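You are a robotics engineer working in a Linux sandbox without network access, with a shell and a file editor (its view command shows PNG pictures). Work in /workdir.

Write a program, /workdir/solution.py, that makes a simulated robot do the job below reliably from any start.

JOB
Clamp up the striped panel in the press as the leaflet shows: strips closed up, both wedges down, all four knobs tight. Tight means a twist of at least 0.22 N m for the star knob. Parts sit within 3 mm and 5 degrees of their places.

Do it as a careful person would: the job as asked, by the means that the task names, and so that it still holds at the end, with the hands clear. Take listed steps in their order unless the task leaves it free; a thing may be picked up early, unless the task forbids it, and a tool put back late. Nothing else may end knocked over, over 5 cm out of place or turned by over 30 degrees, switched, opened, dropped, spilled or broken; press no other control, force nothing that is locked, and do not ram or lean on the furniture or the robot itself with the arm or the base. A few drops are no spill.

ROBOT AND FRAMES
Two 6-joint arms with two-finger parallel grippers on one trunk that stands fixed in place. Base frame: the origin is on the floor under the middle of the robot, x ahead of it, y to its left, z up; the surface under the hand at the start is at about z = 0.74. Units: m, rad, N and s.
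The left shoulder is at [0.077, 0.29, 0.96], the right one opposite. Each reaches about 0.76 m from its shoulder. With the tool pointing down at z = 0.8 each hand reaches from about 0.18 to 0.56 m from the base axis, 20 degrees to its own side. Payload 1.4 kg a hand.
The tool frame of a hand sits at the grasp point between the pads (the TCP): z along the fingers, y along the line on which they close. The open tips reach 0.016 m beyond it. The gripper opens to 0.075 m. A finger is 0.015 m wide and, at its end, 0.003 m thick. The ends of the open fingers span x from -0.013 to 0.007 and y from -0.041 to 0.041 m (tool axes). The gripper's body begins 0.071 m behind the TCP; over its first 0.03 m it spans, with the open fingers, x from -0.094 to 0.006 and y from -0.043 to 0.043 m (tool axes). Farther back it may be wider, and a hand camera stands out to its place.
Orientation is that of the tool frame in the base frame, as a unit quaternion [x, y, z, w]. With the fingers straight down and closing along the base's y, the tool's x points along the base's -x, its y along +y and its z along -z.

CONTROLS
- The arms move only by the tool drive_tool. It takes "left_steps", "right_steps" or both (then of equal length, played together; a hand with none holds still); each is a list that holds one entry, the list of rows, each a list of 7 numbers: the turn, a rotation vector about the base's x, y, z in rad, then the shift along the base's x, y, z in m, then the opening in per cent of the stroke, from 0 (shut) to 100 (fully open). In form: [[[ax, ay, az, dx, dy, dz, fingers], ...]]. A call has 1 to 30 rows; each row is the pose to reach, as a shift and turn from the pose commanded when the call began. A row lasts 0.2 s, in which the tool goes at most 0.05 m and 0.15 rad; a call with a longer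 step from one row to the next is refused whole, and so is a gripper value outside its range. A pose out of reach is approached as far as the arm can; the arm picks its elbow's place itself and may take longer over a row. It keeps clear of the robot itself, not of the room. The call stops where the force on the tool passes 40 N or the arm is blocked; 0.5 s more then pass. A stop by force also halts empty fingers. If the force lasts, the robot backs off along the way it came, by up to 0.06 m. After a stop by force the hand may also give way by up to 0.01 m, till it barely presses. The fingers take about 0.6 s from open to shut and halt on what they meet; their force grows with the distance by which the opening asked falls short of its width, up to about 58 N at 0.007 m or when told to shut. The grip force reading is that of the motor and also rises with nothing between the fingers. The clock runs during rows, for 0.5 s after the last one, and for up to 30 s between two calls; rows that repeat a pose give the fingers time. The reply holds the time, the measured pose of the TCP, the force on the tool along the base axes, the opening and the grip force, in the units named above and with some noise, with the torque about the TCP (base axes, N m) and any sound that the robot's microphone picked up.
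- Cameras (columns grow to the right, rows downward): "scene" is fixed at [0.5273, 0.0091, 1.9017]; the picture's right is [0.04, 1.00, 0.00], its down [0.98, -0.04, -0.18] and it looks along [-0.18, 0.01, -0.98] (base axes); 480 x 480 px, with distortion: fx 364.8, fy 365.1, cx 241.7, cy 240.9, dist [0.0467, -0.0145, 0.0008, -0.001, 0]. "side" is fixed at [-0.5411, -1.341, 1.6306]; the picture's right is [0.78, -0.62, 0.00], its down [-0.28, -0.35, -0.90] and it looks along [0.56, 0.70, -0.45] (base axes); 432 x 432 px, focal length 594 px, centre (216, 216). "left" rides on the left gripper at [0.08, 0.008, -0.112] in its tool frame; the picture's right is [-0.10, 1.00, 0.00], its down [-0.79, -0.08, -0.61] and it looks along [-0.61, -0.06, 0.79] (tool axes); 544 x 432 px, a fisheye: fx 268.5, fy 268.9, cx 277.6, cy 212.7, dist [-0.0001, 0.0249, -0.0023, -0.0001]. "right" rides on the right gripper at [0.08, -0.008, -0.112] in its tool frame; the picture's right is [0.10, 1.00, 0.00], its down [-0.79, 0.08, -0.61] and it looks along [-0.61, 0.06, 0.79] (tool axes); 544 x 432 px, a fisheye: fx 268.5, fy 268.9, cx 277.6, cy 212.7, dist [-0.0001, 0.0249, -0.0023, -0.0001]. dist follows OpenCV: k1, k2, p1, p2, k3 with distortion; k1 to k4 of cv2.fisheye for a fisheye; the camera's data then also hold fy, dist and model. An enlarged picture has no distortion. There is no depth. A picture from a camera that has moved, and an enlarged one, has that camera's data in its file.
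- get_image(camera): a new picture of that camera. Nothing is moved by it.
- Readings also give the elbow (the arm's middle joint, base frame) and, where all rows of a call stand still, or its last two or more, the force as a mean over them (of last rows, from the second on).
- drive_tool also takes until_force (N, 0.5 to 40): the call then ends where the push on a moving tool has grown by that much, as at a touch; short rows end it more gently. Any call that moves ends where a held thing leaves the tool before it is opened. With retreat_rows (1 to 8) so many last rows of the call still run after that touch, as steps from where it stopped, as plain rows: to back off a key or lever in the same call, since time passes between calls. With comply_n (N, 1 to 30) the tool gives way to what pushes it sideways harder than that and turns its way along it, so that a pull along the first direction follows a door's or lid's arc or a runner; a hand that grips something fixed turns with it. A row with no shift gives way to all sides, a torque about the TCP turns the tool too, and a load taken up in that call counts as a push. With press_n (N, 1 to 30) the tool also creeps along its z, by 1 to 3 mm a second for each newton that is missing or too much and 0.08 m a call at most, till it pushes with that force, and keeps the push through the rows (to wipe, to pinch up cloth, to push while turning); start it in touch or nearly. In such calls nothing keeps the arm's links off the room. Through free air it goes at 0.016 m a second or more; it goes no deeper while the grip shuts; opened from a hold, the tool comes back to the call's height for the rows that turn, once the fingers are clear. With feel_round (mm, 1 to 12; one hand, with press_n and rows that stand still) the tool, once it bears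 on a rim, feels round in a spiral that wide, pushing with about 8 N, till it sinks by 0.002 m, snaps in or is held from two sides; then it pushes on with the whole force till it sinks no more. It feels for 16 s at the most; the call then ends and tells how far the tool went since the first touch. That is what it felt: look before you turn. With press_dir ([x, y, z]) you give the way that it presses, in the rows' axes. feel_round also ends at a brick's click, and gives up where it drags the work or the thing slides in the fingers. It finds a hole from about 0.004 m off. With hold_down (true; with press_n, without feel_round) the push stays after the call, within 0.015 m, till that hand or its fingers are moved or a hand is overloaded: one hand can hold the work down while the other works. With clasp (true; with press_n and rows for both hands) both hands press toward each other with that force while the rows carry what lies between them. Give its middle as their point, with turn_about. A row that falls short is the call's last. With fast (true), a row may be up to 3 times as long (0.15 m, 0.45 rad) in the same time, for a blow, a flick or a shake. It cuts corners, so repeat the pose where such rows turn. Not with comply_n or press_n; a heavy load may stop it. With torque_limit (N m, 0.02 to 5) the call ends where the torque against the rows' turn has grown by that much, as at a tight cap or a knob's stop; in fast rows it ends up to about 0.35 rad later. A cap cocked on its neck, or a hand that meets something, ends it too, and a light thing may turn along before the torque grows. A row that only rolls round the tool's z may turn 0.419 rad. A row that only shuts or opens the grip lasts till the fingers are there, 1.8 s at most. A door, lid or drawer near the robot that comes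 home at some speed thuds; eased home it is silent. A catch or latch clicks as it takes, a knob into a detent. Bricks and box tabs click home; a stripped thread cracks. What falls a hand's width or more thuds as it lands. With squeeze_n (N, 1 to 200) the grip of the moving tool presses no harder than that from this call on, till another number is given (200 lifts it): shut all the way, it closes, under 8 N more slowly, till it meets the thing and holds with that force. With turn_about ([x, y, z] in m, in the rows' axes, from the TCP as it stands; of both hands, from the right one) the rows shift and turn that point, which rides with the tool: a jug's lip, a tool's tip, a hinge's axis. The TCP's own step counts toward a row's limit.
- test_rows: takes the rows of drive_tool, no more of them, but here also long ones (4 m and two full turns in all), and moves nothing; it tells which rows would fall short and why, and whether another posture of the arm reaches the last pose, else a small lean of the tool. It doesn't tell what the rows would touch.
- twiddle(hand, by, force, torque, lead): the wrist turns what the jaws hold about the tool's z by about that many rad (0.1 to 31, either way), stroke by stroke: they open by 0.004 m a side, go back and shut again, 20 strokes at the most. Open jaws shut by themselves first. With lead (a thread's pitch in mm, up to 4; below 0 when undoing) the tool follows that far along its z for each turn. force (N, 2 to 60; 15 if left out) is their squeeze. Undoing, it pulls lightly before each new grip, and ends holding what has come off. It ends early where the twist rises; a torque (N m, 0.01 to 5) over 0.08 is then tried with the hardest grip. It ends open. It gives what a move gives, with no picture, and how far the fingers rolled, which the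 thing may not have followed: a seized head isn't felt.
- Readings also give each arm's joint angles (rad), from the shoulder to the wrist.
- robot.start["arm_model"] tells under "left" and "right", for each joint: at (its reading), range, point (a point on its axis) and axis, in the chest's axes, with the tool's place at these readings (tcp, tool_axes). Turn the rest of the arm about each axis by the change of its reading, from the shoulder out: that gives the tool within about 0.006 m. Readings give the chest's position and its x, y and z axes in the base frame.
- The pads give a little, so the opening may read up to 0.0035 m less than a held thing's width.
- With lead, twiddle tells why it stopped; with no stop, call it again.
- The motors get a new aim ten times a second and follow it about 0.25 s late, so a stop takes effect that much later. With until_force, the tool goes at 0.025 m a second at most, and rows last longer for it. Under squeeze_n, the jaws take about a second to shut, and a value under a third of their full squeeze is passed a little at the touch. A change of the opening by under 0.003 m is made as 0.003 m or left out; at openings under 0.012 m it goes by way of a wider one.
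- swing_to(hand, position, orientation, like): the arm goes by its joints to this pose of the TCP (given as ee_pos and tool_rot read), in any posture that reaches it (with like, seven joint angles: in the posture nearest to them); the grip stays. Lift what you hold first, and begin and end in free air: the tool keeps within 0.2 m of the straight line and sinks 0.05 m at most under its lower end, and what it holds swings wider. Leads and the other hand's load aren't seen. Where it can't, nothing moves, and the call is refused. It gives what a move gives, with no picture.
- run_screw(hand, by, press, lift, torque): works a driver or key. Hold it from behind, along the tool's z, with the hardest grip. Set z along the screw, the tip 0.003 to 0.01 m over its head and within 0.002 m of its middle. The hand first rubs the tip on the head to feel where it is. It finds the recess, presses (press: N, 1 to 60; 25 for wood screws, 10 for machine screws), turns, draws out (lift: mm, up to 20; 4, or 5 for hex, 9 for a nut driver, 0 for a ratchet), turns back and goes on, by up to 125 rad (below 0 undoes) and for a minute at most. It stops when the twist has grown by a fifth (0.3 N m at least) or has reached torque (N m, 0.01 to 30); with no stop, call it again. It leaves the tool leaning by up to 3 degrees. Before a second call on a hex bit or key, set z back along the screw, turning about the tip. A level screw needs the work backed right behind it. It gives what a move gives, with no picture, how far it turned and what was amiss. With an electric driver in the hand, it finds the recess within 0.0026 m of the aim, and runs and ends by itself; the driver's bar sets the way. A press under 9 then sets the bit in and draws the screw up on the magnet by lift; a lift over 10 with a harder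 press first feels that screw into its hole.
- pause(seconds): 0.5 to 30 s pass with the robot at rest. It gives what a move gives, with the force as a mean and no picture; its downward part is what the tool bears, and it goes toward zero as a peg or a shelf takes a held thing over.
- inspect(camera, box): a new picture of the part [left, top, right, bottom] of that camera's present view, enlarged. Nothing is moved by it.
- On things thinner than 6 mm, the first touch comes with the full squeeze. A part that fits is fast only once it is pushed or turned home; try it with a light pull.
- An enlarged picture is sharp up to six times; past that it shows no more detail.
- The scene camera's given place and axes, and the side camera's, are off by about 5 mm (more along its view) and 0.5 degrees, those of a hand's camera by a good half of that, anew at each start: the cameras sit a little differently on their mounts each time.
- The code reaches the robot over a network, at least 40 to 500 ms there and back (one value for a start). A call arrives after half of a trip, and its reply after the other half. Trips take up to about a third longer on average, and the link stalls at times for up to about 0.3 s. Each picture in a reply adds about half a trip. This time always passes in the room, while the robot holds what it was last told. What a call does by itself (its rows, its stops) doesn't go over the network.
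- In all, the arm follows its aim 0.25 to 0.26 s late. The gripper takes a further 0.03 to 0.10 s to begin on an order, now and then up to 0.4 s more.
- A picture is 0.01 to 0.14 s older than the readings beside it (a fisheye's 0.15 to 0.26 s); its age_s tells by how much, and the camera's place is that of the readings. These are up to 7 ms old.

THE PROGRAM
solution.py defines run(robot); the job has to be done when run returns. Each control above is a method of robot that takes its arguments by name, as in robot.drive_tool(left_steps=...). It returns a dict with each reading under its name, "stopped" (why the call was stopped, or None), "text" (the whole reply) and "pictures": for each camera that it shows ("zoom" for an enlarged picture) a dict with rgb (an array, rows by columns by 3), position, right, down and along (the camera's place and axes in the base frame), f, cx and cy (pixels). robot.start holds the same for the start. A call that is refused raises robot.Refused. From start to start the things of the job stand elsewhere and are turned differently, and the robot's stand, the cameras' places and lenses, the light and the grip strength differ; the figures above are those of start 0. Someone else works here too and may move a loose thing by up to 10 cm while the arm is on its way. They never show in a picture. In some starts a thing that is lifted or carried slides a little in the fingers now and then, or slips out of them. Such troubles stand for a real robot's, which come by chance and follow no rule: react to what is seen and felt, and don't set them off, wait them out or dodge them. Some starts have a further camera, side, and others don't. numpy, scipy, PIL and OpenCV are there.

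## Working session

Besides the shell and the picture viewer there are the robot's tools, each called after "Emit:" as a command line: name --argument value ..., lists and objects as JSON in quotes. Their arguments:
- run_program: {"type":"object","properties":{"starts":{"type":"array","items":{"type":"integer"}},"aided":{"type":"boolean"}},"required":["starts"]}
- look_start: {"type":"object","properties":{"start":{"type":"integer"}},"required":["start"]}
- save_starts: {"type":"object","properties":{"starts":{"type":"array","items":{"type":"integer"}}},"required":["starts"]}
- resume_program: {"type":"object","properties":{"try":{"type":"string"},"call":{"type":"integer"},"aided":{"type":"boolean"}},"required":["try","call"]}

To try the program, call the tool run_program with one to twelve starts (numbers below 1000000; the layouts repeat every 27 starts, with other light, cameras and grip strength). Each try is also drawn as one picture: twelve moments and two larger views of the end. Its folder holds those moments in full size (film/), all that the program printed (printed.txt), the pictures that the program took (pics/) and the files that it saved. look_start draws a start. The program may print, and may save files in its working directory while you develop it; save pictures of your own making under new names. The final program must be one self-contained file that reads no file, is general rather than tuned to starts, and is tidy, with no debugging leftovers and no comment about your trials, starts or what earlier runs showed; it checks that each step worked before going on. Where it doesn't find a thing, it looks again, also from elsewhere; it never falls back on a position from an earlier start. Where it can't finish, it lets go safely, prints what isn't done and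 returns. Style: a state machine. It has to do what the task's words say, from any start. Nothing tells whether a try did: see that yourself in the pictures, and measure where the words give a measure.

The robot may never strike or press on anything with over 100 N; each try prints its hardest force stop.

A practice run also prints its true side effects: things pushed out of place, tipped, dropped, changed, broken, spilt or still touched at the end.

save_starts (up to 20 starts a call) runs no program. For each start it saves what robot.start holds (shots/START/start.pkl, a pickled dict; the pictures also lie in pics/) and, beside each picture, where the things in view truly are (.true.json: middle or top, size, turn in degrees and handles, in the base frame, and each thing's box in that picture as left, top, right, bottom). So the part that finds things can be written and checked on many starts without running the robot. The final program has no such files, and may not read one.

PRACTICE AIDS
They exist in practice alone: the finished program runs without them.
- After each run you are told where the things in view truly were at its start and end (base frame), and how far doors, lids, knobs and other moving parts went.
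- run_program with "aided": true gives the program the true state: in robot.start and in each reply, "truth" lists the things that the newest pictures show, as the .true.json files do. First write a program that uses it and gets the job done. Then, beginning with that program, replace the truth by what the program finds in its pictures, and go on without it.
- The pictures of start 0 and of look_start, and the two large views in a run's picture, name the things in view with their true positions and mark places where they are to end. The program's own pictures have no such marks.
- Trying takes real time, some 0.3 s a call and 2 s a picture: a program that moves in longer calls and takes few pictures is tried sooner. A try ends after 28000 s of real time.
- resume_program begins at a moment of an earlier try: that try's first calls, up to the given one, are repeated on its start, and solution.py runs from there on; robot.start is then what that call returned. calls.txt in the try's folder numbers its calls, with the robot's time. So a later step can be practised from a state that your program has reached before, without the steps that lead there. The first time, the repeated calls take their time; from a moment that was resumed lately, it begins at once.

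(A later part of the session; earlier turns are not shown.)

```bash
cd /workdir; sed -n 1,360p src/f_cell.py
```

```text
# ---------------------------------------------------------------- picking and carrying

PAD = np.array([0, 0, 0.008])
LEANS = (0.15, 0.3, 0.0, 0.45, -0.15, 0.6, 0.72, -0.3, 0.84, 0.93, 0.99, 1.05, 1.11, 1.15, 1.19, 1.22)
BACK_LEANS = (-0.45, -0.6)
TILTS = (0, 0.14, -0.14, 0.28, -0.28, 0.42, -0.42)
KNOB_WIDTH, PINCH, EMPTY = 0.035, 0.023, 0.012
MEASURED = {"press", *WEIGHT}
SLIP = loose([0.002, 0.0005, 0.002], [0.02, 0.04, 0.012])
# How much wider than the thing the fingers open, the gap that the hand keeps from all else, and what that costs.
TAKING = [(0.016, 0.003, 0), (0.011, 0.0025, 2.5), (0.008, 0.0012, 4)]
BRUSHING = [(0.008, -0.0006, 8), (0.008, -0.002, 30)]
LEAVING = [(0.007, 0.002, 0), (0.003, 0.001, 2)]
# By how much a new grip has to be handier at the goal for it to be worth setting the thing down on the way.
DETOUR = 4
CLOSE = [190, 90, 370, 270]
# How a long part may lie on top of another thing: its turn, and the height of its lowest point.
ASLANT = [(0 * X, STRIP_HEIGHT)] + [(way * turn, 0) for turn in (0.45 * X, 0.07 * Y, 0.15 * Y, 0.25 * Y) for way in (1, -1)]
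# A long part that is rolled this far off its edge falls flat; one with a tongue may stay leaning on that.
TIPPING, ON_TONGUE = 0.87, 0.51
# From this cost on a hold is too cramped to trust; the opening of the fingers that shove a part instead.
CRAMPED, SHOVING = 8, 0.004


def likeness(kind, rest):
    """How many turns about the vertical leave the part alike."""
    return 1 if rest.tilt > 0 else {"knob": 24, "wedge": 1, "wide ash": 1}.get(kind, 2)


def pad_pose(point, heading, lean):
    """The tool's pose that puts the middle of the fingertips at the point."""
    R = tool_axes(heading, lean)
    return Pose(point - R @ PAD, R)


class Grip:
    """A way to hold a thing in that rest: the tool's poses in its frame, one for each turn that leaves the thing alike.

    A rough grip serves only to bring the thing to a handier spot.
    """

    def __init__(self, kind, rest, point, heading, lean, cost, rough=False):
        self.tools = [rest.inv @ turn @ pad_pose(np.array(point), heading, lean) for turn in all_round((0, 0, 0), [Pose()], likeness(kind, rest))]
        self.cost, self.rough = cost + 0.5 * (LEANS + BACK_LEANS).index(lean), rough
        self.lean = lean  #D
        self.width = KNOB_WIDTH if kind == "knob" and rest.tilt == 0 else np.ptp(SHAPES[kind].corners @ self.tools[0].R[:, 1])


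def short(by, heading, height):
    """The point at that height which a hand with that heading reaches so far before the middle."""
    return -by * np.cos(heading), -by * np.sin(heading), height


def upright_grips(kind):
    if kind == "knob":
        holds = [((0, 0, 0.0145), 0, 0), (short(0.003, 0, 0.017), 0, 10, True), (short(0.006, 0, 0.018), 0, 20, True)]
    elif kind == "wedge":
        holds = [((0, 0, 0.042), k * np.pi / 2, 9 * (k % 2)) for k in range(4)]
        holds += [(short(by, heading, height), heading, cost + 20 * abs(wrap(heading, np.pi / 2)), True) for heading in np.arange(64) * np.pi / 32
                  for by, height, cost in ((0, 0.043, 12), (0.004, 0.043, 16), (0.008, 0.044, 20), (0, 0.048, 28), (0.006, 0.048, 30), (0.009, 0.049, 36))]
    else:
        end, headings = SHAPES[kind].high[0], (0, np.pi)[:3 - likeness(kind, Pose())]
        holds = [(short(end - by, heading, 0.012), heading, cost) for heading in headings for by, cost in ((0.087, 0), (0.069, 1.5), (0.051, 4))]
        holds += [(short(by * end, heading, height), heading, 10 + 8 * abs(by) + cost, True)
                  for heading in headings for by in (0.9, 0.75, 0, -0.3, -0.6, -0.75, -0.9) for height, cost in ((0.012, 0), (0.018, 8))]
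    return [Grip(kind, Pose(), point, heading, lean, *terms) for point, heading, *terms in holds for lean in LEANS]


def squared(tool, rest, width):
    """The tool's pose on a wedge in that rest once the jaws are that far apart: they turn it square unless they hold its corners."""
    level, misfits = rest @ tool, np.abs(np.ptp(rest(SHAPES["wedge"].corners)[:, :2], axis=0) - 0.001 - width)
    jaws = np.arctan2(level.R[1, 1], level.R[0, 1]) - np.pi / 2 * misfits.argmin()
    return rest.inv @ Pose.flat(0, 0, 0, -wrap(jaws, np.pi) * (misfits.min() < 0.004)) @ level


def edge_grips(kind, rest):
    """A long part on its edge is held by its top, which leaves room to lean it over."""
    end, top = SHAPES[kind].high[:2] * [1, 2]
    return [Grip(kind, rest, (by * end, 0, top - 0.003), heading, lean, 8 * by ** 2 + 10 * rough, rough)
            for heading in (0, np.pi) for by in np.arange(-3, 4) * 0.3 for lean in LEANS[:8] for rough in (False, True)]


def toppled_grips(kind, rest):
    """A grip is rough unless its jaws close along the line that the part has tipped over and its lean allows tipping it back."""
    top = rest(SHAPES[kind].skin)[:, 2].max()
    grips = [Grip(kind, rest, (0, 0, height), way * np.pi / 2, lean, 5, True) for way, lean, height in product((1, -1), LEANS, (0.014, 0.019))]
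    grips += [Grip(kind, rest, short(by, heading, top - below), heading, lean, cost + 20 * abs(wrap(heading, np.pi / 2)), True)
              for heading in np.arange(32) * np.pi / 16 for lean in LEANS[5:] if lean > 0
              for by, below, cost in ((0, 0.008, 16), (0, 0.003, 20), (0.007, 0.003, 28), (0.004, -0.001, 36))]
    for cost, height in enumerate((0.0155,) if kind == "knob" else (0.039, 0.0225, 0.006)):
        point = rest(height * Z)
        for way, lean, above in product((1, -1), LEANS + BACK_LEANS, (0, 0.004)):
            rough = not min(BACK_LEANS) <= lean + way * min(rest.tilt, np.pi / 2) <= max(LEANS)
            grips.append(Grip(kind, rest, (*point[:2], max(point[2], 0.012) + above), np.arccos(way), lean, cost + 500 * above, rough))
    return grips


def grips_for(kind, rest):
    grips = upright_grips(kind) if rest.tilt == 0 else toppled_grips(kind, rest) if kind in TOPPLED else edge_grips(kind, rest)
    return sorted(grips, key=lambda grip: grip.cost)


GRIPS = {kind: {rest: grips_for(kind, rest) for rest in RESTS[kind]} for kind in WEIGHT}


class Hold:
    """A grip as a hand can apply it to a thing at one pose: the tool's pose on the thing, and the one it comes in with."""

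    def __init__(self, hand, grip, pose, tool, taking, opening, cost):
        self.hand, self.grip, self.pose, self.tool, self.taking, self.opening = hand, grip, pose, tool, taking, opening
        self.cost, self.total = cost, cost + grip.cost


class Cell:
    """The bench with what is known to be on it, and the two hands that work there."""

    def __init__(self, robot):
        self.robot = robot
        self.hands = [Hand(robot, name) for name in SIDE]
        self.survey, self.things, self.press, self.wary = Survey(robot), [], None, True

    def lying_about(self):
        return [thing for thing in self.things if all(thing is not hand.held for hand in self.hands)]

    def handiest(self):
        return sorted(self.hands, key=lambda hand: hand.parked)

    # ---- looking through a hand

    def look(self, hand, doubts=None, zoom=None, strict=True):
        """Match a picture from the hand to the things; correct their places, the grasp and the arm's errors.

        The things named in the doubts, and the held one, are searched for more widely if they fit poorly.
        A picture that fits poorly as a whole corrects nothing; in a strict look the held thing has to be seen.
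        """
        hand.settle()
        views = [hand.picture()] + ([hand.picture(zoom)] if zoom else [])
        camera, spread = hand.camera_spread()
        tool, doubts = hand.tool, dict(doubts or {})
        items = {thing: Item(thing.shape, thing.pose, doubts.get(thing, thing.doubt), measured=thing.kind in MEASURED)
                 for thing in self.lying_about() if np.linalg.norm(thing.middle - camera.p) < 0.28 + thing.shape.radius}
        if hand.held:
            pose = tool @ hand.grasp
            slip = np.block([[tool.R, skew(tool(PAD) - pose.p) @ tool.R], [np.zeros((3, 3)), tool.R]])
            doubts[hand.held] = slip @ hand.slip
            items[hand.held] = Item(hand.held.shape, pose, doubts[hand.held], rides=True)
        fingers = Item(hand_shape(hand.width), tool, rides=True, measured=False)
        match = Match(views, camera, spread, [*items.values(), fingers]).search()
        for thing, doubt in doubts.items():
            if items[thing].seen > 10:
                self.reconsider(match, thing, items[thing], doubt)
        note("look", hand.name, "agree", match.agree, "cam", camera.twist_to(match.camera) * 1e3, [(t.kind, round(i.seen), round(float(i.agree), 2), round(float(i.firm), 2)) for t, i in items.items() if i.seen > 10])  #D
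        DEV.show(match)  #D
        fits = sum(item.seen * (item.agree - 0.45) for item in items.values() if not item.rides and item.seen > 10) >= 0
        if fits:
            hand.learn(match)
        for thing, item in items.items():
            item.found = item.seen > 10 and item.agree > 0.45 and (fits or item.rides)
            if item.found and item.rides:
                note("  grasp change", hand.grasp.twist_to(tool.inv @ item.pose) * 1e3)  #D
                hand.grasp = tool.inv @ item.pose
            elif item.found and (thing in doubts or not thing.settled):
                thing.pose, thing.sighted = item.pose, thing.sighted or item.seen > 50
        if hand.held and (hand.width < EMPTY or strict and not (fits and items[hand.held].found)):
            raise Trouble(f"the {hand.held.kind} is not seen in the fingers")
        return match, items

    def reconsider(self, match, thing, item, doubt):
        """Try other poses for a thing that fits poorly or may have fallen: farther off, in another rest, or aslant."""
        margin = 0.03 if thing.toppled else 0.12
        if thing.kind in TOPPLED and not thing.examined and (thing.toppled or item.quality < 0.6):
            note("  any rest", thing.kind, item.agree, item.firm)  #D
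            match.retry(item, all_round(thing.place, RESTS[thing.kind]), lying(0.004, 0.25), margin)
        if item.agree < 0.55 or item.firm < 0.25 and not (item.rides and thing.kind == "wedge"):
            note("  retry", thing.kind, item.agree, item.firm)  #D
            widest = doubt[:, np.linalg.norm(doubt[:3], axis=0).argmax()]
            match.retry(item, [item.start.nudged(k * widest) for k in (0, -2, 2)], doubt * (5 if item.rides else 2))
        if thing.kind not in TOPPLED and item.firm < 0.25:
            match.slide(item, doubt)
        inside = np.abs(self.press.pose.inv(thing.middle)[:2]).max() < 0.1
        if thing.kind not in TOPPLED and not item.rides and (thing.misses or thing.toppled or not inside):
            level = Pose.flat(*thing.middle[:2], BENCH + RUNNER_TOP * inside, thing.pose.yaw)
            axes = np.kron(np.eye(2), level.R)
            if thing.toppled or item.quality < 0.6:
                note("  on edge?", thing.kind, item.agree, item.firm)  #D
                match.retry(item, [level @ rest for rest in RESTS[thing.kind]], lying(0.005, 0.02), margin)
                note("   ->", item.agree, item.firm, item.pose.tilt)  #D
            if item.quality < 0.6 and "walnut" in thing.kind:
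                leaning = [level @ grounded(thing.shape, rot((np.pi / 2 + way * ON_TONGUE) * X)) for way in (1, -1)]
                match.retry(item, leaning, axes @ loose([0.007, 0.007, 0.001], [0.04, 0.003, 0.02]), 0.12)
                note("   leaning ->", item.agree, item.firm, item.pose.tilt)  #D
            if item.quality < 0.55:
                aslant = [level @ grounded(thing.shape, rot(turn)).shifted(up * Z) for turn, up in ASLANT]
                match.retry(item, aslant, axes @ loose(0.004, [0.15, 0.03, 0.02]), 0.15)
                note("   aslant ->", item.agree, item.firm, level.twist_to(item.pose) * 1e3)  #D

    def measure(self, hand, thing, doubt, zoom=None):
        """Look for the thing through the hand and correct its pose."""
        match, items = self.look(hand, {thing: doubt}, zoom)
        if not items[thing].found:
            thing.misses += 1
            raise Trouble(f"the {thing.kind} is not where it was expected")
        return match, items

    def view(self, place, height):
        """Bring a hand with open fingers to where its camera looks down on the place; gives that hand, if one can."""
        for lean, back in ((0.15, 0), (0.45, 0.02), (0.72, 0.05), (0.93, 0.08), (1.05, 0.12)):
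            for hand, aside in product(sorted(self.hands, key=lambda hand: -hand.side * place[1]), (0, 0.4, -0.4)):
                heading = bearing(hand.side, place) + aside
                tool = pad_pose(place + height * Z - back * rot(heading * Z)[:, 0], heading, lean)
                if self.reaches(hand, tool) and self.clearance(tool, STROKE) > 0.015:
                    hand.opening = STROKE
                    self.travel(hand, tool)
                    return hand
        return None

    def sight(self, thing, doubt):
        """Examine a thing from above, where nothing hides it."""
        hand = self.view(thing.place, 0.11)
        if hand is None:
            thing.misses += 1
            raise Trouble(f"no hand can look at a {thing.kind}")
        self.measure(hand, thing, lying(doubt, 0.003 / thing.shape.radius), hand.box_round(thing.middle, 150))
        thing.examined = True

    def search(self, kind, near):
        """Look over the bench through the hands, from that point outward, for a part that the scene camera misses."""
        shape, places = SHAPES[kind], self.press.pose(np.array([[x, y, 0] for x in (-0.1, 0.1) for y in np.arange(-0.48, 0.5, 0.16)]))
        for place in sorted(places, key=lambda place: np.linalg.norm(place - near)):
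            hand = self.view(place, 0.17)
            if hand is None:
                continue
            match, items = self.look(hand)
            rivals, known = [], [thing for thing in self.things if thing.kind != "stranger"]
            covers = [items[thing] for thing in known if thing in items] + match.items[-1:]
            for level in (0, RUNNER_TOP, PANEL_TOP):
                points = place + grid(0.13, 0.1, 0.003) + level * Z
                inside, borne = (np.any([thing.holds(points + h * Z) for thing in known], 0) for h in (0.005, -0.005))
                shifts = points[~inside & (borne | (level == 0))] - place
                for rest in RESTS[kind] if len(shifts) else ():
                    pose = sweep(match.views[0], match.camera, shape, all_round(place, [rest], int(1000 * shape.radius)), shifts)
                    for slide in [0] if kind in TOPPLED else np.arange(-4, 5) * 0.01:
                        rivals.append(Item(shape, pose @ Pose(slide * X), lying(0.003, 0.003 / shape.radius)))
                        others = [Item(item.shape, item.frame @ item.local, measured=False) for item in covers]
                        Match(match.views, match.camera, FIXED, [rivals[-1]] + others).search(2, 480)
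                        rivals[-1].quality > 0.5 and note("  search", level, round(rest.tilt, 1), rivals[-1].pose.p * 1e3, rivals[-1].seen, rivals[-1].agree, rivals[-1].firm)  #D
            rivals = [item for item in rivals if all(thing.gap(shape, item.pose, 0.01) > 0.003 for thing in known if thing.kind == "leaflet")]
            best = max(rivals, key=lambda item: item.quality * min(item.seen / 40, 1), default=None)
            if best and best.seen > 25 and best.agree > 0.7 and best.quality > 0.55 and self.confirm(Thing(kind, best.pose)):
                return
        raise Trouble(f"a {kind} is not to be found")

    def confirm(self, thing):
        """Count the thing among the known ones, in place of any stranger there, if a second look shows it too."""
        before = self.things
        self.things = [other for other in before if other.kind != "stranger" or not other.holds(thing.pose(thing.shape.skin)).any()] + [thing]
        try:
            self.sight(thing, 0.003)
        except Trouble:
            self.things = before
        return thing in self.things

    # ---- keeping clear

    @staticmethod
    def bodies(tool, width, held, grasp):
        return [(hand_shape(round(width, 3)), tool)] + ([(held.shape, tool @ grasp)] if held else [])

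    def clearance(self, tool, width, held=None, grasp=None, ignore=(), beyond=0.02):
        """The least gap from the hand, and from what it holds, to the bench and the things on it."""
        bodies = self.bodies(tool, width, held, grasp)
        things = [thing for thing in self.lying_about() if thing is not held and thing not in ignore]
        gaps = [thing.gap(shape, pose, beyond) for shape, pose in bodies for thing in things]
        return min([beyond] + gaps + [pose(shape.corners)[:, 2].min() - BENCH for shape, pose in bodies])

    def raised(self, hand, pose, height):
        """The pose lifted by the height, and drawn toward the shoulder if the arm needs that."""
        inward = unit((shoulder(hand.side) - pose.p) * [1, 1, 0])
        for back in (0, 0.1, 0.3, 0.6, 1.0):
            above = pose.shifted(height * (Z + back * inward))
            if hand.solve(above, -0.02) is not None:
                return above
        return None

    def route(self, hand, goal):
        """Joint angles up, across and down to the goal: well clear of everything, but for its two ends."""
        start, width = hand.tool, hand.width if hand.held else hand.opening

        def gaps(q):
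            return self.clearance(hand.tool_at(q), width, hand.held, hand.grasp), hand.trunk_gap(q, hand.held, hand.grasp)

        def safe(q):
            tool = hand.tool_at(q)
            away = min(np.linalg.norm((tool.p - end.p)[:2]) + 0.1 * np.linalg.norm(end.twist_to(tool)[3:]) for end in (start, goal))
            lowest = min(pose(shape.corners)[:, 2].min() for shape, pose in self.bodies(tool, width, hand.held, hand.grasp))
            gap, trunk = gaps(q)
            return gap >= min(0.018, needed + 0.15 * away) and trunk >= needed and lowest - BENCH >= min(0.052, away)

        needed = min(0.012, 0.7 * min(gaps(hand.solve(goal, -0.04))))
        for brush, height in product((0, 0.005), (0, 0.03, 0.06, 0.09, 0.12, 0.16, 0.2, 0.25)):
            least, level = min(0.001, min(gaps(hand.q)) - 0.001) - brush, min(start.p[2], goal.p[2]) + height
            over_start = self.raised(hand, start, max(level - start.p[2], 0))
            over_goal = self.raised(hand, goal, max(level - goal.p[2], 0.012))
            if over_start is None or over_goal is None:
                continue
            up, down = hand.line(start, [over_start], 0.025), hand.line(over_goal, [goal], 0.012)
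            if up is None or down is None:
                continue
            a, b = up[-1], hand.solve(over_goal, -0.04)
            n = int(max(np.abs(b - a).max() / 0.11, np.linalg.norm(over_goal.p - over_start.p) / 0.03)) + 1
            across = [a + (b - a) * k / (2 * n) for k in range(2 * n + 1)]
            if all(map(safe, across)) and all(min(gaps(q)) > least for q in up[1:] + down):
                return up + across[2::2] + down
        note("NO WAY", gaps(hand.q), gaps(hand.solve(goal, -0.04)), hand.q, hand.solve(goal, -0.04), over_start is None, over_goal is None)  #D
        raise Trouble(f"no clear way for the {hand.name} arm")

    def travel(self, hand, goal):
        for other in self.hands:
            if other is not hand:
                self.retire(other)
        if hand.solve(goal, -0.04) is None:
            raise Trouble(f"the {hand.name} arm cannot reach")
        hand.follow(self.route(hand, goal))
        if np.linalg.norm(hand.tool.p - goal.p) > 0.015:
            note("ANCHOR")  #D
            hand.anchor(forward(hand.side, hand.aim))

    def rise(self, hand, height, **options):
        above = self.raised(hand, hand.tool, height)
        if above is not None and height > 0:
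            hand.move(above, **{"step": 0.012, **options})

    def retire(self, hand):
        """Lift the hand clear of everything and park it."""
        if not hand.parked:
            try:
                hand.follow(self.route(hand, hand.tool_at(inverse(hand.side, hand.rest))))
            except Trouble:
                self.rise(hand, BENCH + 0.17 - hand.tool.p[2], step=0.03)
            hand.park()

    # ---- grasping

    def reaches(self, hand, tool):
        """Whether the hand can come straight down to this pose."""
        low = hand.solve(tool, 0.02)
        high = None if low is None else hand.solve(tool.shifted(0.035 * Z), 0.0)
        return high is not None and min(hand.trunk_gap(low), hand.trunk_gap(high)) > 0.004

    def find_hold(self, hand, thing, pose, grip, taking):
        """The handiest way for the hand to take the thing at that pose with this grip, or to leave it there."""
        fits = LEAVING if not taking else TAKING + BRUSHING if grip.rough else TAKING
        for tilt in TILTS[:7 if grip.rough else 5] if taking and thing.kind not in TOPPLED else (0,):
            tilted = [tool.nudged(np.r_[0.014 * abs(tilt) * Z, tilt * np.cross(tool.R[:, 1], Z)], tool(PAD)) for tool in grip.tools]
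            rooms = [joint_room(hand.solve(pose @ tool)) for tool in tilted]
            for k in np.argsort(rooms)[::-1]:
                tool = pose @ tilted[k]
                if rooms[k] > 0.02 and self.reaches(hand, tool):
```

```bash
cd /workdir; sed -n 360,682p src/f_cell.py
```

```text
                if rooms[k] > 0.02 and self.reaches(hand, tool):
                    for spare, margin, cost in fits:
                        if all(self.clearance(tool.shifted(h * Z), grip.width + spare, ignore=[thing], beyond=0.004) > margin for h in (0, 0.02)):
                            bend = hand.solve(tool)[2]
                            stretch = max(1.2 - bend, 0) * (2 if taking else 10) + 15 * max(STRETCHED - bend, 0)
                            cost += 40 * abs(tilt) + 12 * max(0.3 - rooms[k], 0) + stretch
                            return Hold(hand, grip, pose, grip.tools[k], tilted[k], grip.width + spare, cost)
        return None

    def best_holds(self, thing, most=12):
        holds = []
        for grip, hand in product(GRIPS[thing.kind][thing.rest], self.hands):
            if len(holds) == most and grip.cost + 1 > holds[-1].total:
                break
            if hold := self.find_hold(hand, thing, thing.pose, grip, True):
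                holds = sorted(holds + [hold], key=lambda hold: hold.total)[:most]
        return holds

    def plan(self, things, goals):
        """The next carry (thing, hold, hold at its end) toward one of the goals: straight there, or to a spot for a new grip."""
        grips = GRIPS[things[0].kind][things[0].rest]
        ends = [end for hand in self.hands for grip in grips if not grip.rough
                and (end := next(filter(None, (self.find_hold(hand, things[0], goal, grip, False) for goal in goals)), None))]

        def best(thing, pose, ends):
            """The cheapest (cost, hold, end) that takes the thing at the pose with the hand and grip of one of the ends."""
            found = (np.inf, None, None)
            for end in sorted(ends, key=lambda end: end.total):
                if end.total < found[0] and (hold := self.find_hold(end.hand, thing, pose, end.grip, True)):
                    found = min(found, (end.total + hold.cost, hold, end), key=lambda e: e[0])
            return found

        direct = [(best(thing, thing.pose, ends if thing.turn_known or thing.toppled else []), thing) for thing in things]
        (_, hold, end), thing = min(direct, key=lambda e: e[0][0])
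        handy = DETOUR + min((other.total for other in ends), default=0)
        if hold and end.total < handy:
            return thing, hold, end
        options = [(hold.cost + 2 * (end.total - DETOUR), 0, thing, hold, end)] if hold else []
        for thing in things:
            holds, found = self.best_holds(thing), 0
            for spot in self.free_spots(thing, thing.rest) if holds else ():
                first = next(((hold, end) for hold in holds if (end := self.find_hold(hold.hand, thing, spot, hold.grip, False))), None)
                onward = best(thing, spot, ends)[0] if first else np.inf
                if onward < np.inf:
                    hold, end = first
                    cost = hold.total + end.cost + 2 * onward + 10 * np.linalg.norm(spot.p - thing.pose.p)
                    options.append((cost, len(options), thing, hold, end))
                    if (found := found + (onward < handy)) == 6:
                        break
        return min(options)[2:] if options else None

    def free_spots(self, thing, rest):
        """Poses in that rest on the bench: the roomy ones, nearest first, and then tight ones where the thing is now."""
        places = sorted((np.array([x, y, BENCH]) for x in np.arange(0.27, 0.63, 0.05) for y in np.arange(-0.45, 0.46, 0.05)),
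                        key=lambda place: np.linalg.norm(place - thing.pose.p) + 0.7 * np.linalg.norm(place - self.press.pose.p))
        yaws = np.arange(0, 2 * np.pi / likeness(thing.kind, rest) - 0.01, np.pi / 4)
        here = Pose.flat(*thing.middle[:2], BENCH, (thing.pose @ thing.rest.inv).yaw)
        shifts = sorted(product(np.arange(-3, 4) * 0.05, np.arange(-4, 5) * 0.012, [0]), key=np.linalg.norm)
        for level, room in [(Pose.flat(*place, yaw), 0.025) for place in places for yaw in yaws] + [(here @ Pose(d), 0.008) for d in shifts]:
            if self.has_room(thing, level @ rest, room):
                yield level @ rest

    def has_room(self, thing, pose, room):
        """Whether the thing would lie on the mat at that pose, at least so far from all else."""
        corners = pose(thing.shape.corners)
        return (depth_in(corners, self.survey.mat).min() > 0.02 and corners[:, 0].min() > 0.2
                and all(other.gap(thing.shape, pose, abs(room)) >= room for other in self.lying_about() if other is not thing))

    def pick(self, thing, hold):
        """Look at the thing from just above and take it; false if it lies otherwise than the hold was planned for."""
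        hand, planned, rest, blind = hold.hand, thing.pose, thing.rest, hold.grip.rough and thing.kind in TOPPLED
        hand.opening = hold.opening
        self.travel(hand, (planned @ hold.taking).shifted(0.035 * Z))
        turn = 0.002 / thing.shape.radius
        doubt = loose([0.003, 0.003, 0.005], turn) if thing.off_bench else lying(0.003, turn)
        _, items = self.look(hand) if blind else self.measure(hand, thing, doubt)
        thing.examined = True
        if thing.rest is not rest:
            return False
        if thing.kind == "knob" and not thing.toppled:
            back = Pose(R=thing.pose.R.T @ planned.R)
            hold.tool, hold.taking, planned = back @ hold.tool, back @ hold.taking, planned @ back.inv
        note("pick", thing.kind, "seen off", planned.twist_to(thing.pose) * 1e3, round(items[thing].quality, 2))  #D
        tool = thing.pose @ hold.taking
        for other, item in items.items():
            odd = item.quality < 0.48 if other is thing and not blind else item.seen > 60 and item.agree < 0.25
            if self.wary and odd and other.gap(hand_shape(hand.width), tool, 0.08) < 0.08:
                self.wary = False
                raise Trouble(f"a {other.kind} has been moved")
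        change, ways = planned.twist_to(thing.pose), [hand.solve(tool.shifted(h * Z), -0.01) for h in (0, 0.02)]
        if any(q is None for q in ways):
            return False
        easy = ways[0][2] > STRETCHED and self.clearance(tool, hold.opening, ignore=[thing]) > 0.003
        if np.linalg.norm(change[:3]) > (0.014 if easy else 0.005) or np.linalg.norm(change[3:]) > 0.3:
            return False
        hand.move(tool.shifted(0.02 * Z), tool.shifted(0.008 * Z))
        hand.arrive(tool, tool.shifted(0.008 * Z))
        note("arrived", (hand.tool.p - tool.p) * 1e3, hand.force)  #D
        if hand.tool.p[2] > tool.p[2] + 0.008:
            thing.misses += 1
            raise Trouble(f"the fingers do not get down beside the {thing.kind}")
        hand.set_opening(0)
        note("gripped", thing.kind, hand.width, hold.grip.width, "off", tool.inv(hand.tool.p) * 1e3)  #D
        leeway = 0.012 if hold.grip.rough or thing.toppled else 0.0035
        if not (EMPTY if blind else hold.grip.width - 0.0015 - leeway) < hand.width < hold.grip.width - 0.0015 + leeway:
            thing.misses += 1
            raise Trouble(f"the fingers missed the {thing.kind}")
        if blind and thing.kind == "wedge":
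            hold.tool = squared(hold.tool, rest, hand.width)
        grasp = hand.tool.inv @ thing.pose
        hand.held, hand.grasp = thing, Pose(grasp.p * [1, 0, 1] + hold.tool.inv.p * Y, hold.tool.inv.R)
        hand.slip = np.c_[SLIP, np.r_[0, 0, 0, 0.2 * hold.tool.R[2]]] if blind or thing.kind == "knob" else SLIP
        self.wary, thing.settled, thing.misses, thing.taken_from = True, False, 0, thing.pose
        self.rise(hand, 0.025)
        if self.look(hand, zoom=CLOSE if thing.kind in TOPPLED else None, strict=False)[1][thing].agree > 0.7:
            hand.slip = 0.4 * hand.slip
        return True

    def release(self, hand, spare=0.010):
        hand.held.pose = hand.tool @ hand.grasp
        hand.held = None
        hand.set_opening(hand.width + spare)

    def hover(self, hand, pose, zoom=None):
        """Bring the held thing to the pose and see how it lies in the fingers; go on until the two agree."""
        thing = hand.held
        for _ in range(4):
            self.travel(hand, pose @ hand.grasp.inv)
            if not self.look(hand, zoom=zoom, strict=False)[1][thing].found:
                self.rise(hand, 0.02)
                self.look(hand, zoom=zoom)
            elif np.linalg.norm((hand.tool @ hand.grasp)(thing.shape.corners) - pose(thing.shape.corners), axis=1).max() < 0.008:
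                return
        raise Trouble(f"the {thing.kind} does not come to lie over its place")

    def set_down(self, hand, spot):
        """Set the held thing on the bench; from under one that leans there, the lower finger is drawn out sideways."""
        def level(pose):
            return spot.nudged(spot.twist_to(pose) * [1, 1, 0, 0, 0, 1])

        thing = hand.held
        self.travel(hand, spot.shifted(0.015 * Z) @ hand.grasp.inv)
        self.look(hand, zoom=CLOSE if thing.kind in TOPPLED else None, strict=False)
        aim = level(hand.tool @ hand.grasp)
        hand.move(*[aim.shifted(h * Z) @ hand.grasp.inv for h in (0.008, -0.001)], step=0.004, learn=0)
        self.release(hand, 0.02 if thing.kind in TOPPLED else 0.01)
        thing.pose, thing.sighted, thing.examined = level(thing.pose), False, False
        thing.turn_known &= thing.kind != "wedge"
        if thing.kind not in TOPPLED and (spot @ thing.rest.inv).tilt > 0.5:
            hand.move(hand.tool.shifted(0.022 * spot.R[:, 1]), step=0.005, learn=0)
            thing.pose = Pose.flat(*(thing.middle + 0.008 * spot.R[:, 1])[:2], BENCH, thing.pose.yaw)
            thing.turn_known = thing.kind != "wide ash"
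        self.rise(hand, 0.035)

    def put_aside(self, hand):
        """Stand the held thing on the nearest free spot that the hand can reach with it, or else where it was taken from."""
        thing = hand.held
        thing.pose = hand.tool @ hand.grasp
        for spot in self.free_spots(thing, thing.rest):
            for place in (spot @ turn for turn in all_round((0, 0, 0), [Pose()], likeness(thing.kind, thing.rest))):
                tool = place @ hand.grasp.inv
                if hand.solve(tool, 0.15) is not None and self.reaches(hand, tool) and self.clearance(tool.shifted(0.005 * Z), hand.width + 0.012) > 0.002:
                    return self.set_down(hand, place)
        with suppress(Trouble):
            self.set_down(hand, thing.taken_from)
        if hand.held:
            drop = next(h for h in np.arange(0, 0.5, 0.002) if self.clearance(hand.tool.shifted(-h * Z), hand.width, thing, hand.grasp) < 0.001)
            hand.move(hand.tool.shifted(-drop * Z), learn=0)
            self.release(hand)

    def find_groove(self, strip):
        """Look at a long side of a wide ash strip, and turn its frame so that the groove lies at -y."""
        along = np.arange(-0.11, 0.11, 0.002)
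        for offset, side in ((0.15, 1), (0.15, -1), (0.09, 1), (0.09, -1), (0.22, 1), (0.22, -1)):
            face = np.array([[(x, side * strip.shape.high[1], z) for x in along] for z in (0.0035, 0.0075, 0.009, 0.0105, 0.0148)])
            point = strip.pose((0, side * offset, 0.075))
            stands = ((hand, pad_pose(point + 0.03 * unit((point - shoulder(hand.side)) * [1, 1, 0]), heading, lean))
                      for lean in (0.15, 0.45, 0.72) for hand in sorted(self.hands, key=lambda hand: -hand.side * point[1])
                      for heading in wrap(strip.pose.yaw, np.pi) + np.array([0, np.pi]))
            hand, tool = next(((hand, tool) for hand, tool in stands
                               if self.reaches(hand, tool) and self.clearance(tool, STROKE) > 0.015), (None, None))
            if hand is None:
                continue
            hand.opening = STROKE
            self.travel(hand, tool)
            match, items = self.measure(hand, strip, lying(0.003, 0.02), hand.box_round(strip.middle, 200))
            if strip.toppled:
                return
            shade = match.brightness(items[strip].local(face))
            shade = shade[:, ~np.isnan(shade).any(0)]
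            note("GROOVE", side, offset, shade.shape[1], np.median(shade, 1) if shade.size else None, np.degrees(strip.pose.yaw), strip.pose.p)  #D
            if shade.shape[1] > 30:
                groove = np.median(shade[1:4].min(0) / shade[[0, 4]].mean(0))
                note("  ratio", groove)  #D
                if not 0.85 < groove < 0.9:
                    if (groove < 0.85) == (side > 0):
                        strip.pose = strip.pose @ Pose.flat(0, 0, 0, np.pi)
                    strip.turn_known = True
                    return
        raise Trouble("the groove of a wide ash strip cannot be seen")

    def find_slope(self, wedge):
        """Look at a wedge across its corners, up to three times, until one of its four turns fits clearly best."""
        def stand(heading):
            stands = ((hand, Pose(wedge.middle, tool_axes(heading, lean)) @ Pose((-0.024, 0, -0.07)))
                      for lean in (0.45, 0.6, 0.3, 0.72, 0.84) for hand in self.handiest())
            return next(((hand, tool) for hand, tool in stands if self.reaches(hand, tool) and self.clearance(tool, STROKE) > 0.012), None)

        headings = [wedge.pose.yaw + (k + 0.5) * np.pi / 2 + aside for aside in (0, 0.35, -0.35) for k in range(4)]
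        for hand, tool in islice(filter(None, map(stand, headings)), 3):
            hand.opening = STROKE
            self.travel(hand, tool)
            match, items = self.measure(hand, wedge, lying(0.003, 0.1))
            if wedge.toppled:
                return
            turns = [wedge.pose @ Pose.flat(0, 0, 0, k * np.pi / 2) for k in range(4)]
            *_, second, best = sorted(match.rivals(items[wedge], turns, lying(0.003, 0.1)), key=lambda rival: rival.quality)
            note("SLOPE", hand.name, round(best.quality, 2), round(second.quality, 2), round(best.seen), "turned by", round(np.degrees(wrap(best.pose.yaw - wedge.pose.yaw))), best.pose.p)  #D
            if best.quality > max(second.quality + 0.15, 0.55):
                wedge.pose, wedge.turn_known, wedge.examined = best.pose, True, True
                return

    def draw_in(self, knob):
        """With the hand on its side, pinch the near rim of a knob that stands too far off for a grip, and draw it nearer."""
        hand = min(self.hands, key=lambda hand: np.linalg.norm(knob.pose.p - shoulder(hand.side)))

        def pinch(aside, lean, roll):
            """The tool's pose with its lower finger under the star, and the level way in which it points."""
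            heading = bearing(hand.side, knob.pose.p) + aside
            R, ahead = tool_axes(heading, lean) @ rot(roll * Z), rot(heading * Z)[:, 0]
            return Pose(knob.pose(0.016 * Z) - 0.008 * ahead - 0.016 * R[:, 2], R), ahead

        def fits(tool, ahead):
            way = [tool.shifted(-back * ahead) for back in (0, 0.03, 0.06, 0.09)]
            return all(self.reaches(hand, tool) and self.clearance(tool, PINCH, ignore=[knob]) > 0.001 for tool in way)

        stand = next((stand for stand in product((0, 0.2, -0.2, 0.4, -0.4), (1.2, 1.1), (np.pi / 2, -np.pi / 2)) if fits(*pinch(*stand))), None)
        if stand is None:
            raise Trouble("a knob is out of reach")
        (tool, ahead), hand.opening = pinch(*stand), PINCH
        note("DRAW", stand, hand.solve(tool))  #D
        self.travel(hand, tool.shifted(0.015 * Z - 0.03 * ahead))
        for above in (0.004, 0.001):
            self.measure(hand, knob, lying(0.002, 0.1), hand.box_round(knob.middle, 180))
            tool, ahead = pinch(*stand)
            hand.move(tool.shifted(above * Z - 0.018 * ahead), step=0.004)
        hand.arrive(tool, tool.shifted(above * Z - 0.018 * ahead))
        hand.set_opening(0)
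        note("pinched", hand.width, tool.inv(hand.tool.p) * 1e3)  #D
        if hand.width > 0.005:
            hand.move(tool.shifted(0.006 * Z - 0.01 * ahead), tool.shifted(0.006 * Z - 0.055 * ahead), tool.shifted(-0.06 * ahead), learn=0)
            knob.pose = knob.pose.shifted(-0.06 * ahead)
        hand.set_opening(PINCH)
        hand.move(hand.tool.shifted(0.002 * Z - 0.03 * ahead))
        knob.sighted = knob.examined = False
        self.sight(knob, 0.005)

    def shove(self, thing):
        """Push a long part that lies close beside another along itself, until an end stands free; false where that is no help."""
        if thing.kind in TOPPLED or thing.toppled or thing.off_bench:
            return False
        here, shifts = thing.pose, []
        for by in (-0.06, 0.06, -0.09, 0.09):
            thing.pose = here @ Pose(by * X)
            if self.has_room(thing, thing.pose, -0.003):
                shifts += [(hold.total, by) for hold in self.best_holds(thing, 1) if hold.cost < CRAMPED]
        thing.pose = here
        note("SHOVE?", shifts)  #D
        for (_, by), lean, hand, turn in product(sorted(shifts), LEANS, self.handiest(), (0, np.pi)):
            ahead = np.sign(by) * here.R[:, 0]
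            start = pad_pose(here(0.012 * Z) - (thing.shape.high[0] + 0.03) * ahead, here.yaw + turn, lean)
            way = [start.shifted(part * (abs(by) + 0.018) * ahead) for part in (0, 0.5, 1)]
            if self.clearance(start, SHOVING) > 0.002 and all(
                    self.reaches(hand, tool) and self.clearance(tool, SHOVING, ignore=[thing]) > 0.001 for tool in way):
                note("SHOVE", hand.name, by, lean, turn)  #D
                hand.opening = SHOVING
                self.travel(hand, start.shifted(0.03 * Z))
                self.look(hand)
                hand.move(start.shifted(0.008 * Z), *way, way[-1].shifted(-0.012 * ahead), learn=0)
                thing.pose, thing.sighted = here @ Pose(by * X), False
                self.rise(hand, 0.04)
                self.sight(thing, 0.006)
                return True
        return False

    def next_carry(self, things, goal):
        """A carry toward the goal for one of the things, or else one that helps a toppled thing up."""
        standing = [thing for thing in things if not thing.toppled]
        carry = self.plan(standing, [goal]) if standing else None
        thing = next((thing for thing in things if thing.toppled), None)
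        if carry or thing is None:
            return carry
        turns = [-min(thing.rest.tilt, np.pi / 2) * Y] if thing.kind in TOPPLED else [TIPPING * X, -TIPPING * X]
        return self.plan([thing], [spot for turn in turns for spot in self.free_spots(thing, grounded(thing.shape, rot(turn) @ thing.rest.R))])

    def fetch(self, things, goal):
        """Take one of the things so that it can go to the goal; gives the hand and the thing's pose there."""
        for _ in range(12):
            for thing in things:
                if not thing.turn_known and not thing.toppled:
                    (self.find_slope if thing.kind == "wedge" else self.find_groove)(thing)
            carry = self.next_carry(things, goal)
            thing, hold, end = carry or (things[0], None, None)
            if not thing.examined and (carry is None or hold.grip.rough or thing.toppled):
                self.sight(thing, 0.003)
            elif carry is None and thing.kind == "knob" and not thing.toppled:
                self.draw_in(thing)
            elif (carry is None or hold.grip.rough and hold.cost >= CRAMPED) and self.shove(thing):
                continue
            elif carry is None:
                break
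            else:
                note("FETCH", thing.kind, hold.hand.name, "lean", hold.grip.lean, "rough" * hold.grip.rough, "cost", hold.cost, end.cost, thing.pose.p, round(thing.rest.tilt, 1), "direct" if end.pose is goal else (end.pose.p, round(end.pose.tilt, 1)))  #D
                if self.pick(thing, hold):
                    hand, there, things = hold.hand, end.pose @ end.tool @ hold.tool.inv, [thing]
                    if hand.solve(there @ hand.grasp.inv, -0.04) is None:
                        self.put_aside(hand)
                    elif end.pose is goal:
                        return hand, there
                    else:
                        self.set_down(hand, there)
        things[0].misses += 1
        raise Trouble(f"no way to bring a {things[0].kind} to its place")
```

```bash
cd /workdir; cat src/d_hand.py
```

```text
# ---------------------------------------------------------------- one arm

STROKE = 0.075
MOUNT = {"left": Pose((0.08, 0.008, -0.1117), rot([-0.4961, -0.5473, 1.6017])),
         "right": Pose((0.08, -0.008, -0.1113), rot([-0.5330, -0.4837, 1.4156]))}
PLAY = np.array([3.2, 1.0, 0.2, 0.6, 1.4, 1.0]) * 1e-3
FRICTION = np.array([4.5, 15.5, 9.0, 9.5, 9.7, 7.7]) * 1e-3
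USUAL_LEAD = np.array([-FRICTION, FRICTION]) + [0, -0.0007, -0.0023, 0.0009, 0, 0]
STIFFNESS = np.array([80.0, 80.0, 80.0, 10.0, 10.0, 10.0])
STRETCHED = 0.75
FLEX = np.array([0, 0.83, 0.12, 6.9, 7.8, 0]) * 1e-3
# What the readings leave out: joint offsets, the base's and the tip's twist, a passing twist, the wrist's flex.
ERROR_MEAN = np.r_[0, 3, 3, 22, 0, 0, 6, 0, -2, 0, -15, 0, np.zeros(13)] * 1e-3
PASSING = np.r_[[0.5] * 3, [1.7] * 3] * 1e-3
ERROR_SPREAD = np.r_[np.r_[5, 7, 4, 35, 16, 30, 15, 13, 6, 7, 9, 12, 2.5, 2.5, 2.5, 6, 6, 6] * 1e-3, PASSING, 2.5e-3]

FINGER_OUTLINES = np.array([[[3.8, 0.1, 15.2], [-4.4, 0, 15.0], [-6.7, 0, 14.4], [-19.0, 0, 0.2], [-31.0, 0.7, -13.4]],
                            [[3.8, 0.1, 15.2], [6.5, 1.5, 12.4], [6.4, 2.9, 5.2], [6.7, 6.4, -15.4], [8.8, 11.2, -29.7]]]) * 1e-3
FINGER_SECTIONS = np.array([[-6, 5, 2, 16], [-13, 7, 3, 8], [-33, 7, 6.5, -15], [-80, 10, 26, -68]]) * 1e-3
TRUNK = Shape([box(-0.1, 0.165, -0.436, 0.436, 0.795, 0.857)],
              solids=[post(SHOULDER_X, s * SHOULDER_Y, 0.06, 0.857, 1.0) for s in (-1, 1)], step=0.01)
# The room that the robot itself keeps free round a hand, whatever its opening.
BULK = Shape([box(-0.095, 0.010, -0.062, 0.062, -0.085, -0.042)], step=0.01, solids=[
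    np.r_[box(-0.013, 0.007, -0.047, 0.047, 0.015, 0.016), box(-0.06, 0.01, -0.062, 0.062, -0.043, -0.042)],
    box(-0.085, -0.005, -0.045, 0.045, -0.21, -0.085), box(0.06, 0.103, -0.022, 0.022, -0.133, -0.1)])
_HANDS = {}


class Trouble(Exception):
    """A step did not go as planned."""


def hand_shape(width):
    """The gripper and its camera in the tool's frame, with the fingers' outlines as edges."""
    key = round(width, 4)
    if key not in _HANDS:
        solids = [box(-0.094, 0.010, -0.045, 0.045, -0.105, -0.066), box(-0.085, -0.005, -0.04, 0.04, -0.21, -0.105),
                  box(-0.0105, 0.0105, -0.027, 0.027, -0.023, -0.001) @ rot(0.657 * Y) + [0.08, 0, -0.1115]]
        curves = []
        for s in (-1, 1):
            sections = [[[x, s * (key / 2 + y), z] for x in (x0, x1) for y in (0, thick)] for x0, x1, thick, z in FINGER_SECTIONS]
            solids += [np.array(sections[0] + sections[1] + sections[2]), np.array(sections[2] + sections[3])]
            for outline in (FINGER_OUTLINES + [0, key / 2, 0]) * [1, s, 1]:
                curves += [line_samples(a, b, 0.001) for a, b in zip(outline, outline[1:])]
        _HANDS[key] = shape = Shape(curves=curves, solids=solids)
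        shape.skin = np.r_[shape.corners, shape.P[::5]]
    return _HANDS[key]


def gravity_torque(side, q):
    tool, points, axes = chain(side, q)
    centres = np.r_[(points[1:4] + points[2:5]) / 2, tool([[-0.044, 0, -0.09]])]
    carried = np.array([11.8, 9.8, 4.4, 9.8]) * (np.arange(6)[:, None] <= [1, 2, 3, 5])
    lever = carried @ centres - carried.sum(1)[:, None] * points
    return axes[:, 1] * lever[:, 0] - axes[:, 0] * lever[:, 1]


class Hand:
    """Moves one arm by its joints, and learns from its camera where the readings are wrong."""

    def __init__(self, robot, name):
        self.robot, self.name, self.side = robot, name, SIDE[name]
        self.mount, self.lens = MOUNT[name], View(robot.start["pictures"][name])
        self.rest = Pose((0.08, 0.47 * self.side, 1.0), tool_axes(1.45 * self.side))
        self.errors, self.cov = ERROR_MEAN.copy(), np.diag(ERROR_SPREAD ** 2)
        self.lead = USUAL_LEAD
        self.q = np.delete(robot.start[name + "_joint angles"], 2)
        self._read(robot.start)
        self.aim, self.looked_at = self.motors.copy(), self.q
        self.opening, self.parked = STROKE, False
        self.held = self.grasp = self.slip = None

    def _read(self, reply):
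        q = np.delete(reply[self.name + "_joint angles"], 2)
        told = Pose(reply[self.name + "_ee_pos"], Rotation.from_quat(reply[self.name + "_tool_rot"]).as_matrix())
        weight = np.r_[[5e3] * 3, [1e3] * 3]
        self.motors = q + np.linalg.lstsq(np.r_[jacobian(self.side, q) * weight[:, None], np.eye(6) * 2e3],
                                          np.r_[forward(self.side, q).twist_to(told) * weight, np.zeros(6)], rcond=None)[0]
        self.q = np.clip(self.q, self.motors - PLAY, self.motors + PLAY)
        self.width = reply[self.name + "_grip_width"]
        self.force, self.moment = np.array(reply[self.name + "_ft_force"]), np.array(reply[self.name + "_moment"])

    def _heed(self, reply):
        """Take the readings of a call; after a stop the robot aims at where the arm has got to."""
        self._read(reply)
        if reply["stopped"] or "is now the measured one" in reply["text"]:
            self.aim = self.motors.copy()
            raise Trouble(f"the {self.name} arm stopped: {reply['stopped']}")

    # ---- where the tool truly is

    def _model(self, errors):
        base = Pose().nudged(errors[6:12], shoulder(self.side))
        return base, Pose.of(errors[12:18] + errors[18:24]), FLEX + np.eye(6)[3] * errors[24]

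    def tool_at(self, q, errors=None):
        errors = self.errors if errors is None else errors
        base, tip, flex = self._model(errors)
        return base @ forward(self.side, q + errors[:6] + flex * gravity_torque(self.side, q)) @ tip

    @property
    def tool(self):
        return self.tool_at(self.q)

    def solve(self, pose, room=0.0):
        """The joint readings that bring the tool to this pose, or None."""
        base, tip, flex = self._model(self.errors)
        q = inverse(self.side, base.inv @ pose @ tip.inv)
        if q is not None:
            q = q - self.errors[:6]
            q = q - flex * gravity_torque(self.side, q)
        return q if joint_room(q) >= room else None

    def trunk_gap(self, q, held=None, grasp=None):
        """How near the hand, and what it holds, come to the robot's own trunk."""
        told = forward(self.side, q)
        bodies = [(BULK, told)] + ([(held.shape, told @ grasp)] if held else [])
        return min(gap_between(TRUNK, shape, pose, 0.02) for shape, pose in bodies)

    def picture(self, zoom=None):
        if zoom is None:
            return View(self.robot.get_image(camera=self.name)["pictures"][self.name])
        return View(self.robot.inspect(camera=self.name, box=zoom)["pictures"]["zoom"])

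    def box_round(self, point, size):
        """The part of the camera's view, so many pixels wide, that shows the point."""
        middle = np.clip(self.lens.pixels((self.tool @ self.mount).inv(point)), size / 2, self.lens.size - size / 2)
        return [int(a) for a in (*(middle - size / 2), *(middle + size / 2))]

    def camera_spread(self):
        """The camera's expected pose and the twists by which the errors may move it."""
        keep = np.exp(-np.linalg.norm(self.q - self.looked_at) / 0.4 - 0.1)
        fade = np.r_[np.ones(18), [keep] * 6, 1]
        self.errors, self.looked_at = self.errors * fade, self.q
        self.cov = self.cov * np.outer(fade, fade) + np.diag(np.r_[np.zeros(18), (1 - keep ** 2) * PASSING ** 2, 0])
        camera = self.tool @ self.mount
        return camera, np.array([camera.twist_to(self.tool_at(self.q, self.errors + 0.01 * e) @ self.mount) / 0.01
                                 for e in np.linalg.cholesky(self.cov).T]).T

    def learn(self, match):
        root, own = np.linalg.cholesky(self.cov), match.own
        n = len(root)
        self.errors = self.errors + root @ match.z[own][:n]
        self.cov = root @ (match.cov[own, own][:n, :n] + 1e-4 * np.eye(n)) @ root.T

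    def find_fingers(self):
        """Measure the camera's place on its mount from the fingers' outlines."""
        fingers = Item(hand_shape(self.width), Pose(), outline=True)
        match = Match([self.picture([180, 130, 376, 286])], MOUNT[self.name], loose(0.0025, 0.004), [fingers]).search(4, 2400)
        if fingers.agree > 0.6:
            self.mount = match.camera
        note("fingers", fingers.agree)  #D

    # ---- moving

    def settle(self):
        """Wait until the arm stands still."""
        for _ in range(5):
            before = forward(self.side, self.motors)
            self._heed(self.robot.pause(seconds=0.5))
            if np.linalg.norm(forward(self.side, self.motors).p - before.p) < 0.0006:
                return
            note("  still moving", (forward(self.side, self.motors).p - before.p) * 1e3, self.q[2])  #D

    def park(self):
        if not self.parked:
            self.anchor(self.rest)
            self.parked = True

    def anchor(self, told):
        """Swing to a pose of the readings, which also makes the commanded pose known again."""
        turn, aim = Rotation.from_matrix(told.R).as_quat(), inverse(self.side, told)
        try:
            self._heed(self.robot.swing_to(hand=self.name, position=told.p.tolist(), orientation=turn.tolist(),
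                                           like=np.insert(aim, 2, 0).tolist()))
        except self.robot.Refused as refusal:
            self.aim = self.motors.copy()
            raise Trouble(f"the {self.name} arm cannot swing: {refusal}")
        self.aim = aim

    def _drive(self, aims, **options):
        """Command these joint angles, one a row, with more rows wherever a step is too long."""
        poses = [forward(self.side, self.aim)]
        for a, b in zip([self.aim] + aims, aims):
            step = poses[-1].twist_to(forward(self.side, b))
            n = int(max(np.linalg.norm(step[:3]) / 0.043, np.linalg.norm(step[3:]) / 0.13)) + 1
            poses += [forward(self.side, a + (b - a) * (k + 1) / n) for k in range(n)]
        fingers = float(np.clip(100 * self.opening / STROKE, 0, 100))
        self.parked = False
        for first in range(0, len(poses) - 1, 30):
            rows = [np.roll(poses[first].twist_to(pose), 3).tolist() + [fingers] for pose in poses[first + 1:first + 31]]
            reply = self.robot.drive_tool(**{self.name + "_steps": [rows]}, **options)
            self._heed(reply)
            if "out of reach" in reply["text"]:
                self.anchor(poses[first:first + 31][-1])
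        self.aim = aims[-1]
        if self.aim[2] < STRETCHED:
            self.settle()

    def _give(self, q, force):
        """How far the joints' aims must lie ahead for the tool to exert this force and moment."""
        force = np.array(force, float)
        if self.held:
            tool, weight = forward(self.side, q), self.held.weight * Z
            force += np.r_[weight, np.cross(tool.R @ self.grasp(self.held.shape.middle), weight)]
        return jacobian(self.side, q).T @ force / STIFFNESS

    def can_push(self, pose, force):
        q = self.solve(pose)
        if q is None:
            return False
        aim = q + self._give(q, force)
        return joint_room(aim) > -0.02 and self.trunk_gap(aim) > 0.005

    def follow(self, path, force=np.zeros(6), ramp=None, learn=0.25, **options):
        """Run through joint angles, leading each joint by its play and friction, and end exerting the force."""
        last, motors, aims = self.q, self.motors, []
        lead = np.clip(self.aim - motors - self._give(last, np.zeros(6)), *self.lead)
        for k, q in enumerate(path):
            moves = np.abs(q - last) > 4e-4
            ahead = np.where(moves, q + PLAY * np.sign(q - last), motors)
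            lead = np.clip(lead + 5 * (ahead - motors), *self.lead)
            last, motors = np.where(moves, q, last), ahead
            aims.append(motors + lead + self._give(q, force * min((k + 1) / (ramp or len(path)), 1)))
        self._drive(aims, **options)
        note("move", self.name, len(path), "dq", (self.q - path[-1]) * 1e3, "dp", (self.tool.p - self.tool_at(path[-1]).p) * 1e3, "F", self.force, self.moment, "w", self.width)  #D
        change = -learn * np.clip(self.motors - motors, -0.01, 0.01) * (self.lead == lead)
        self.lead = np.clip(self.lead + change, USUAL_LEAD - 0.006, USUAL_LEAD + 0.006)

    def line(self, start, poses, step, turn=0.08):
        """Joint angles along straight lines through the poses, or None if any is out of reach."""
        path = []
        for a, b in zip([start] + list(poses), poses):
            twist = a.twist_to(b)
            n = int(max(np.linalg.norm(twist[:3]) / step, np.linalg.norm(twist[3:]) / turn)) + 1
            path += [self.solve(a.nudged(twist * (k + 1) / n), -0.04) for k in range(n)]
        return None if any(q is None for q in path) else path

    def move(self, *poses, step=0.008, **options):
        path = self.line(self.tool, poses, step)
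        if path is None:
            raise Trouble(f"the {self.name} arm cannot reach")
        self.follow(path, **options)

    def carry_on(self, shift):
        """Go a little farther the way that the tool has just come; the joints keep the lead that they have."""
        path = self.line(self.tool, [self.tool.shifted(shift)], 0.003)
        if path is None:
            raise Trouble(f"the {self.name} arm cannot reach")
        self._drive([self.aim + q - self.q for q in path])

    def arrive(self, pose, last):
        """Go on to the pose, allowing for the miss at the last one; near full stretch the arm follows loosely."""
        for _ in range(2):
            miss = self.tool.p - last.p
            last = pose.shifted(-np.clip(miss, -0.008, 0.008) * np.clip(np.linalg.norm(miss) / 0.002 - 0.6, 0, 0.8))
            self.move(last if self.solve(last, -0.04) is not None else pose, step=0.004)
            if np.linalg.norm(self.tool.p - pose.p) < 0.0025:
                return

    def set_opening(self, width):
        self.opening = min(width, STROKE)
        self._drive([self.aim])
```

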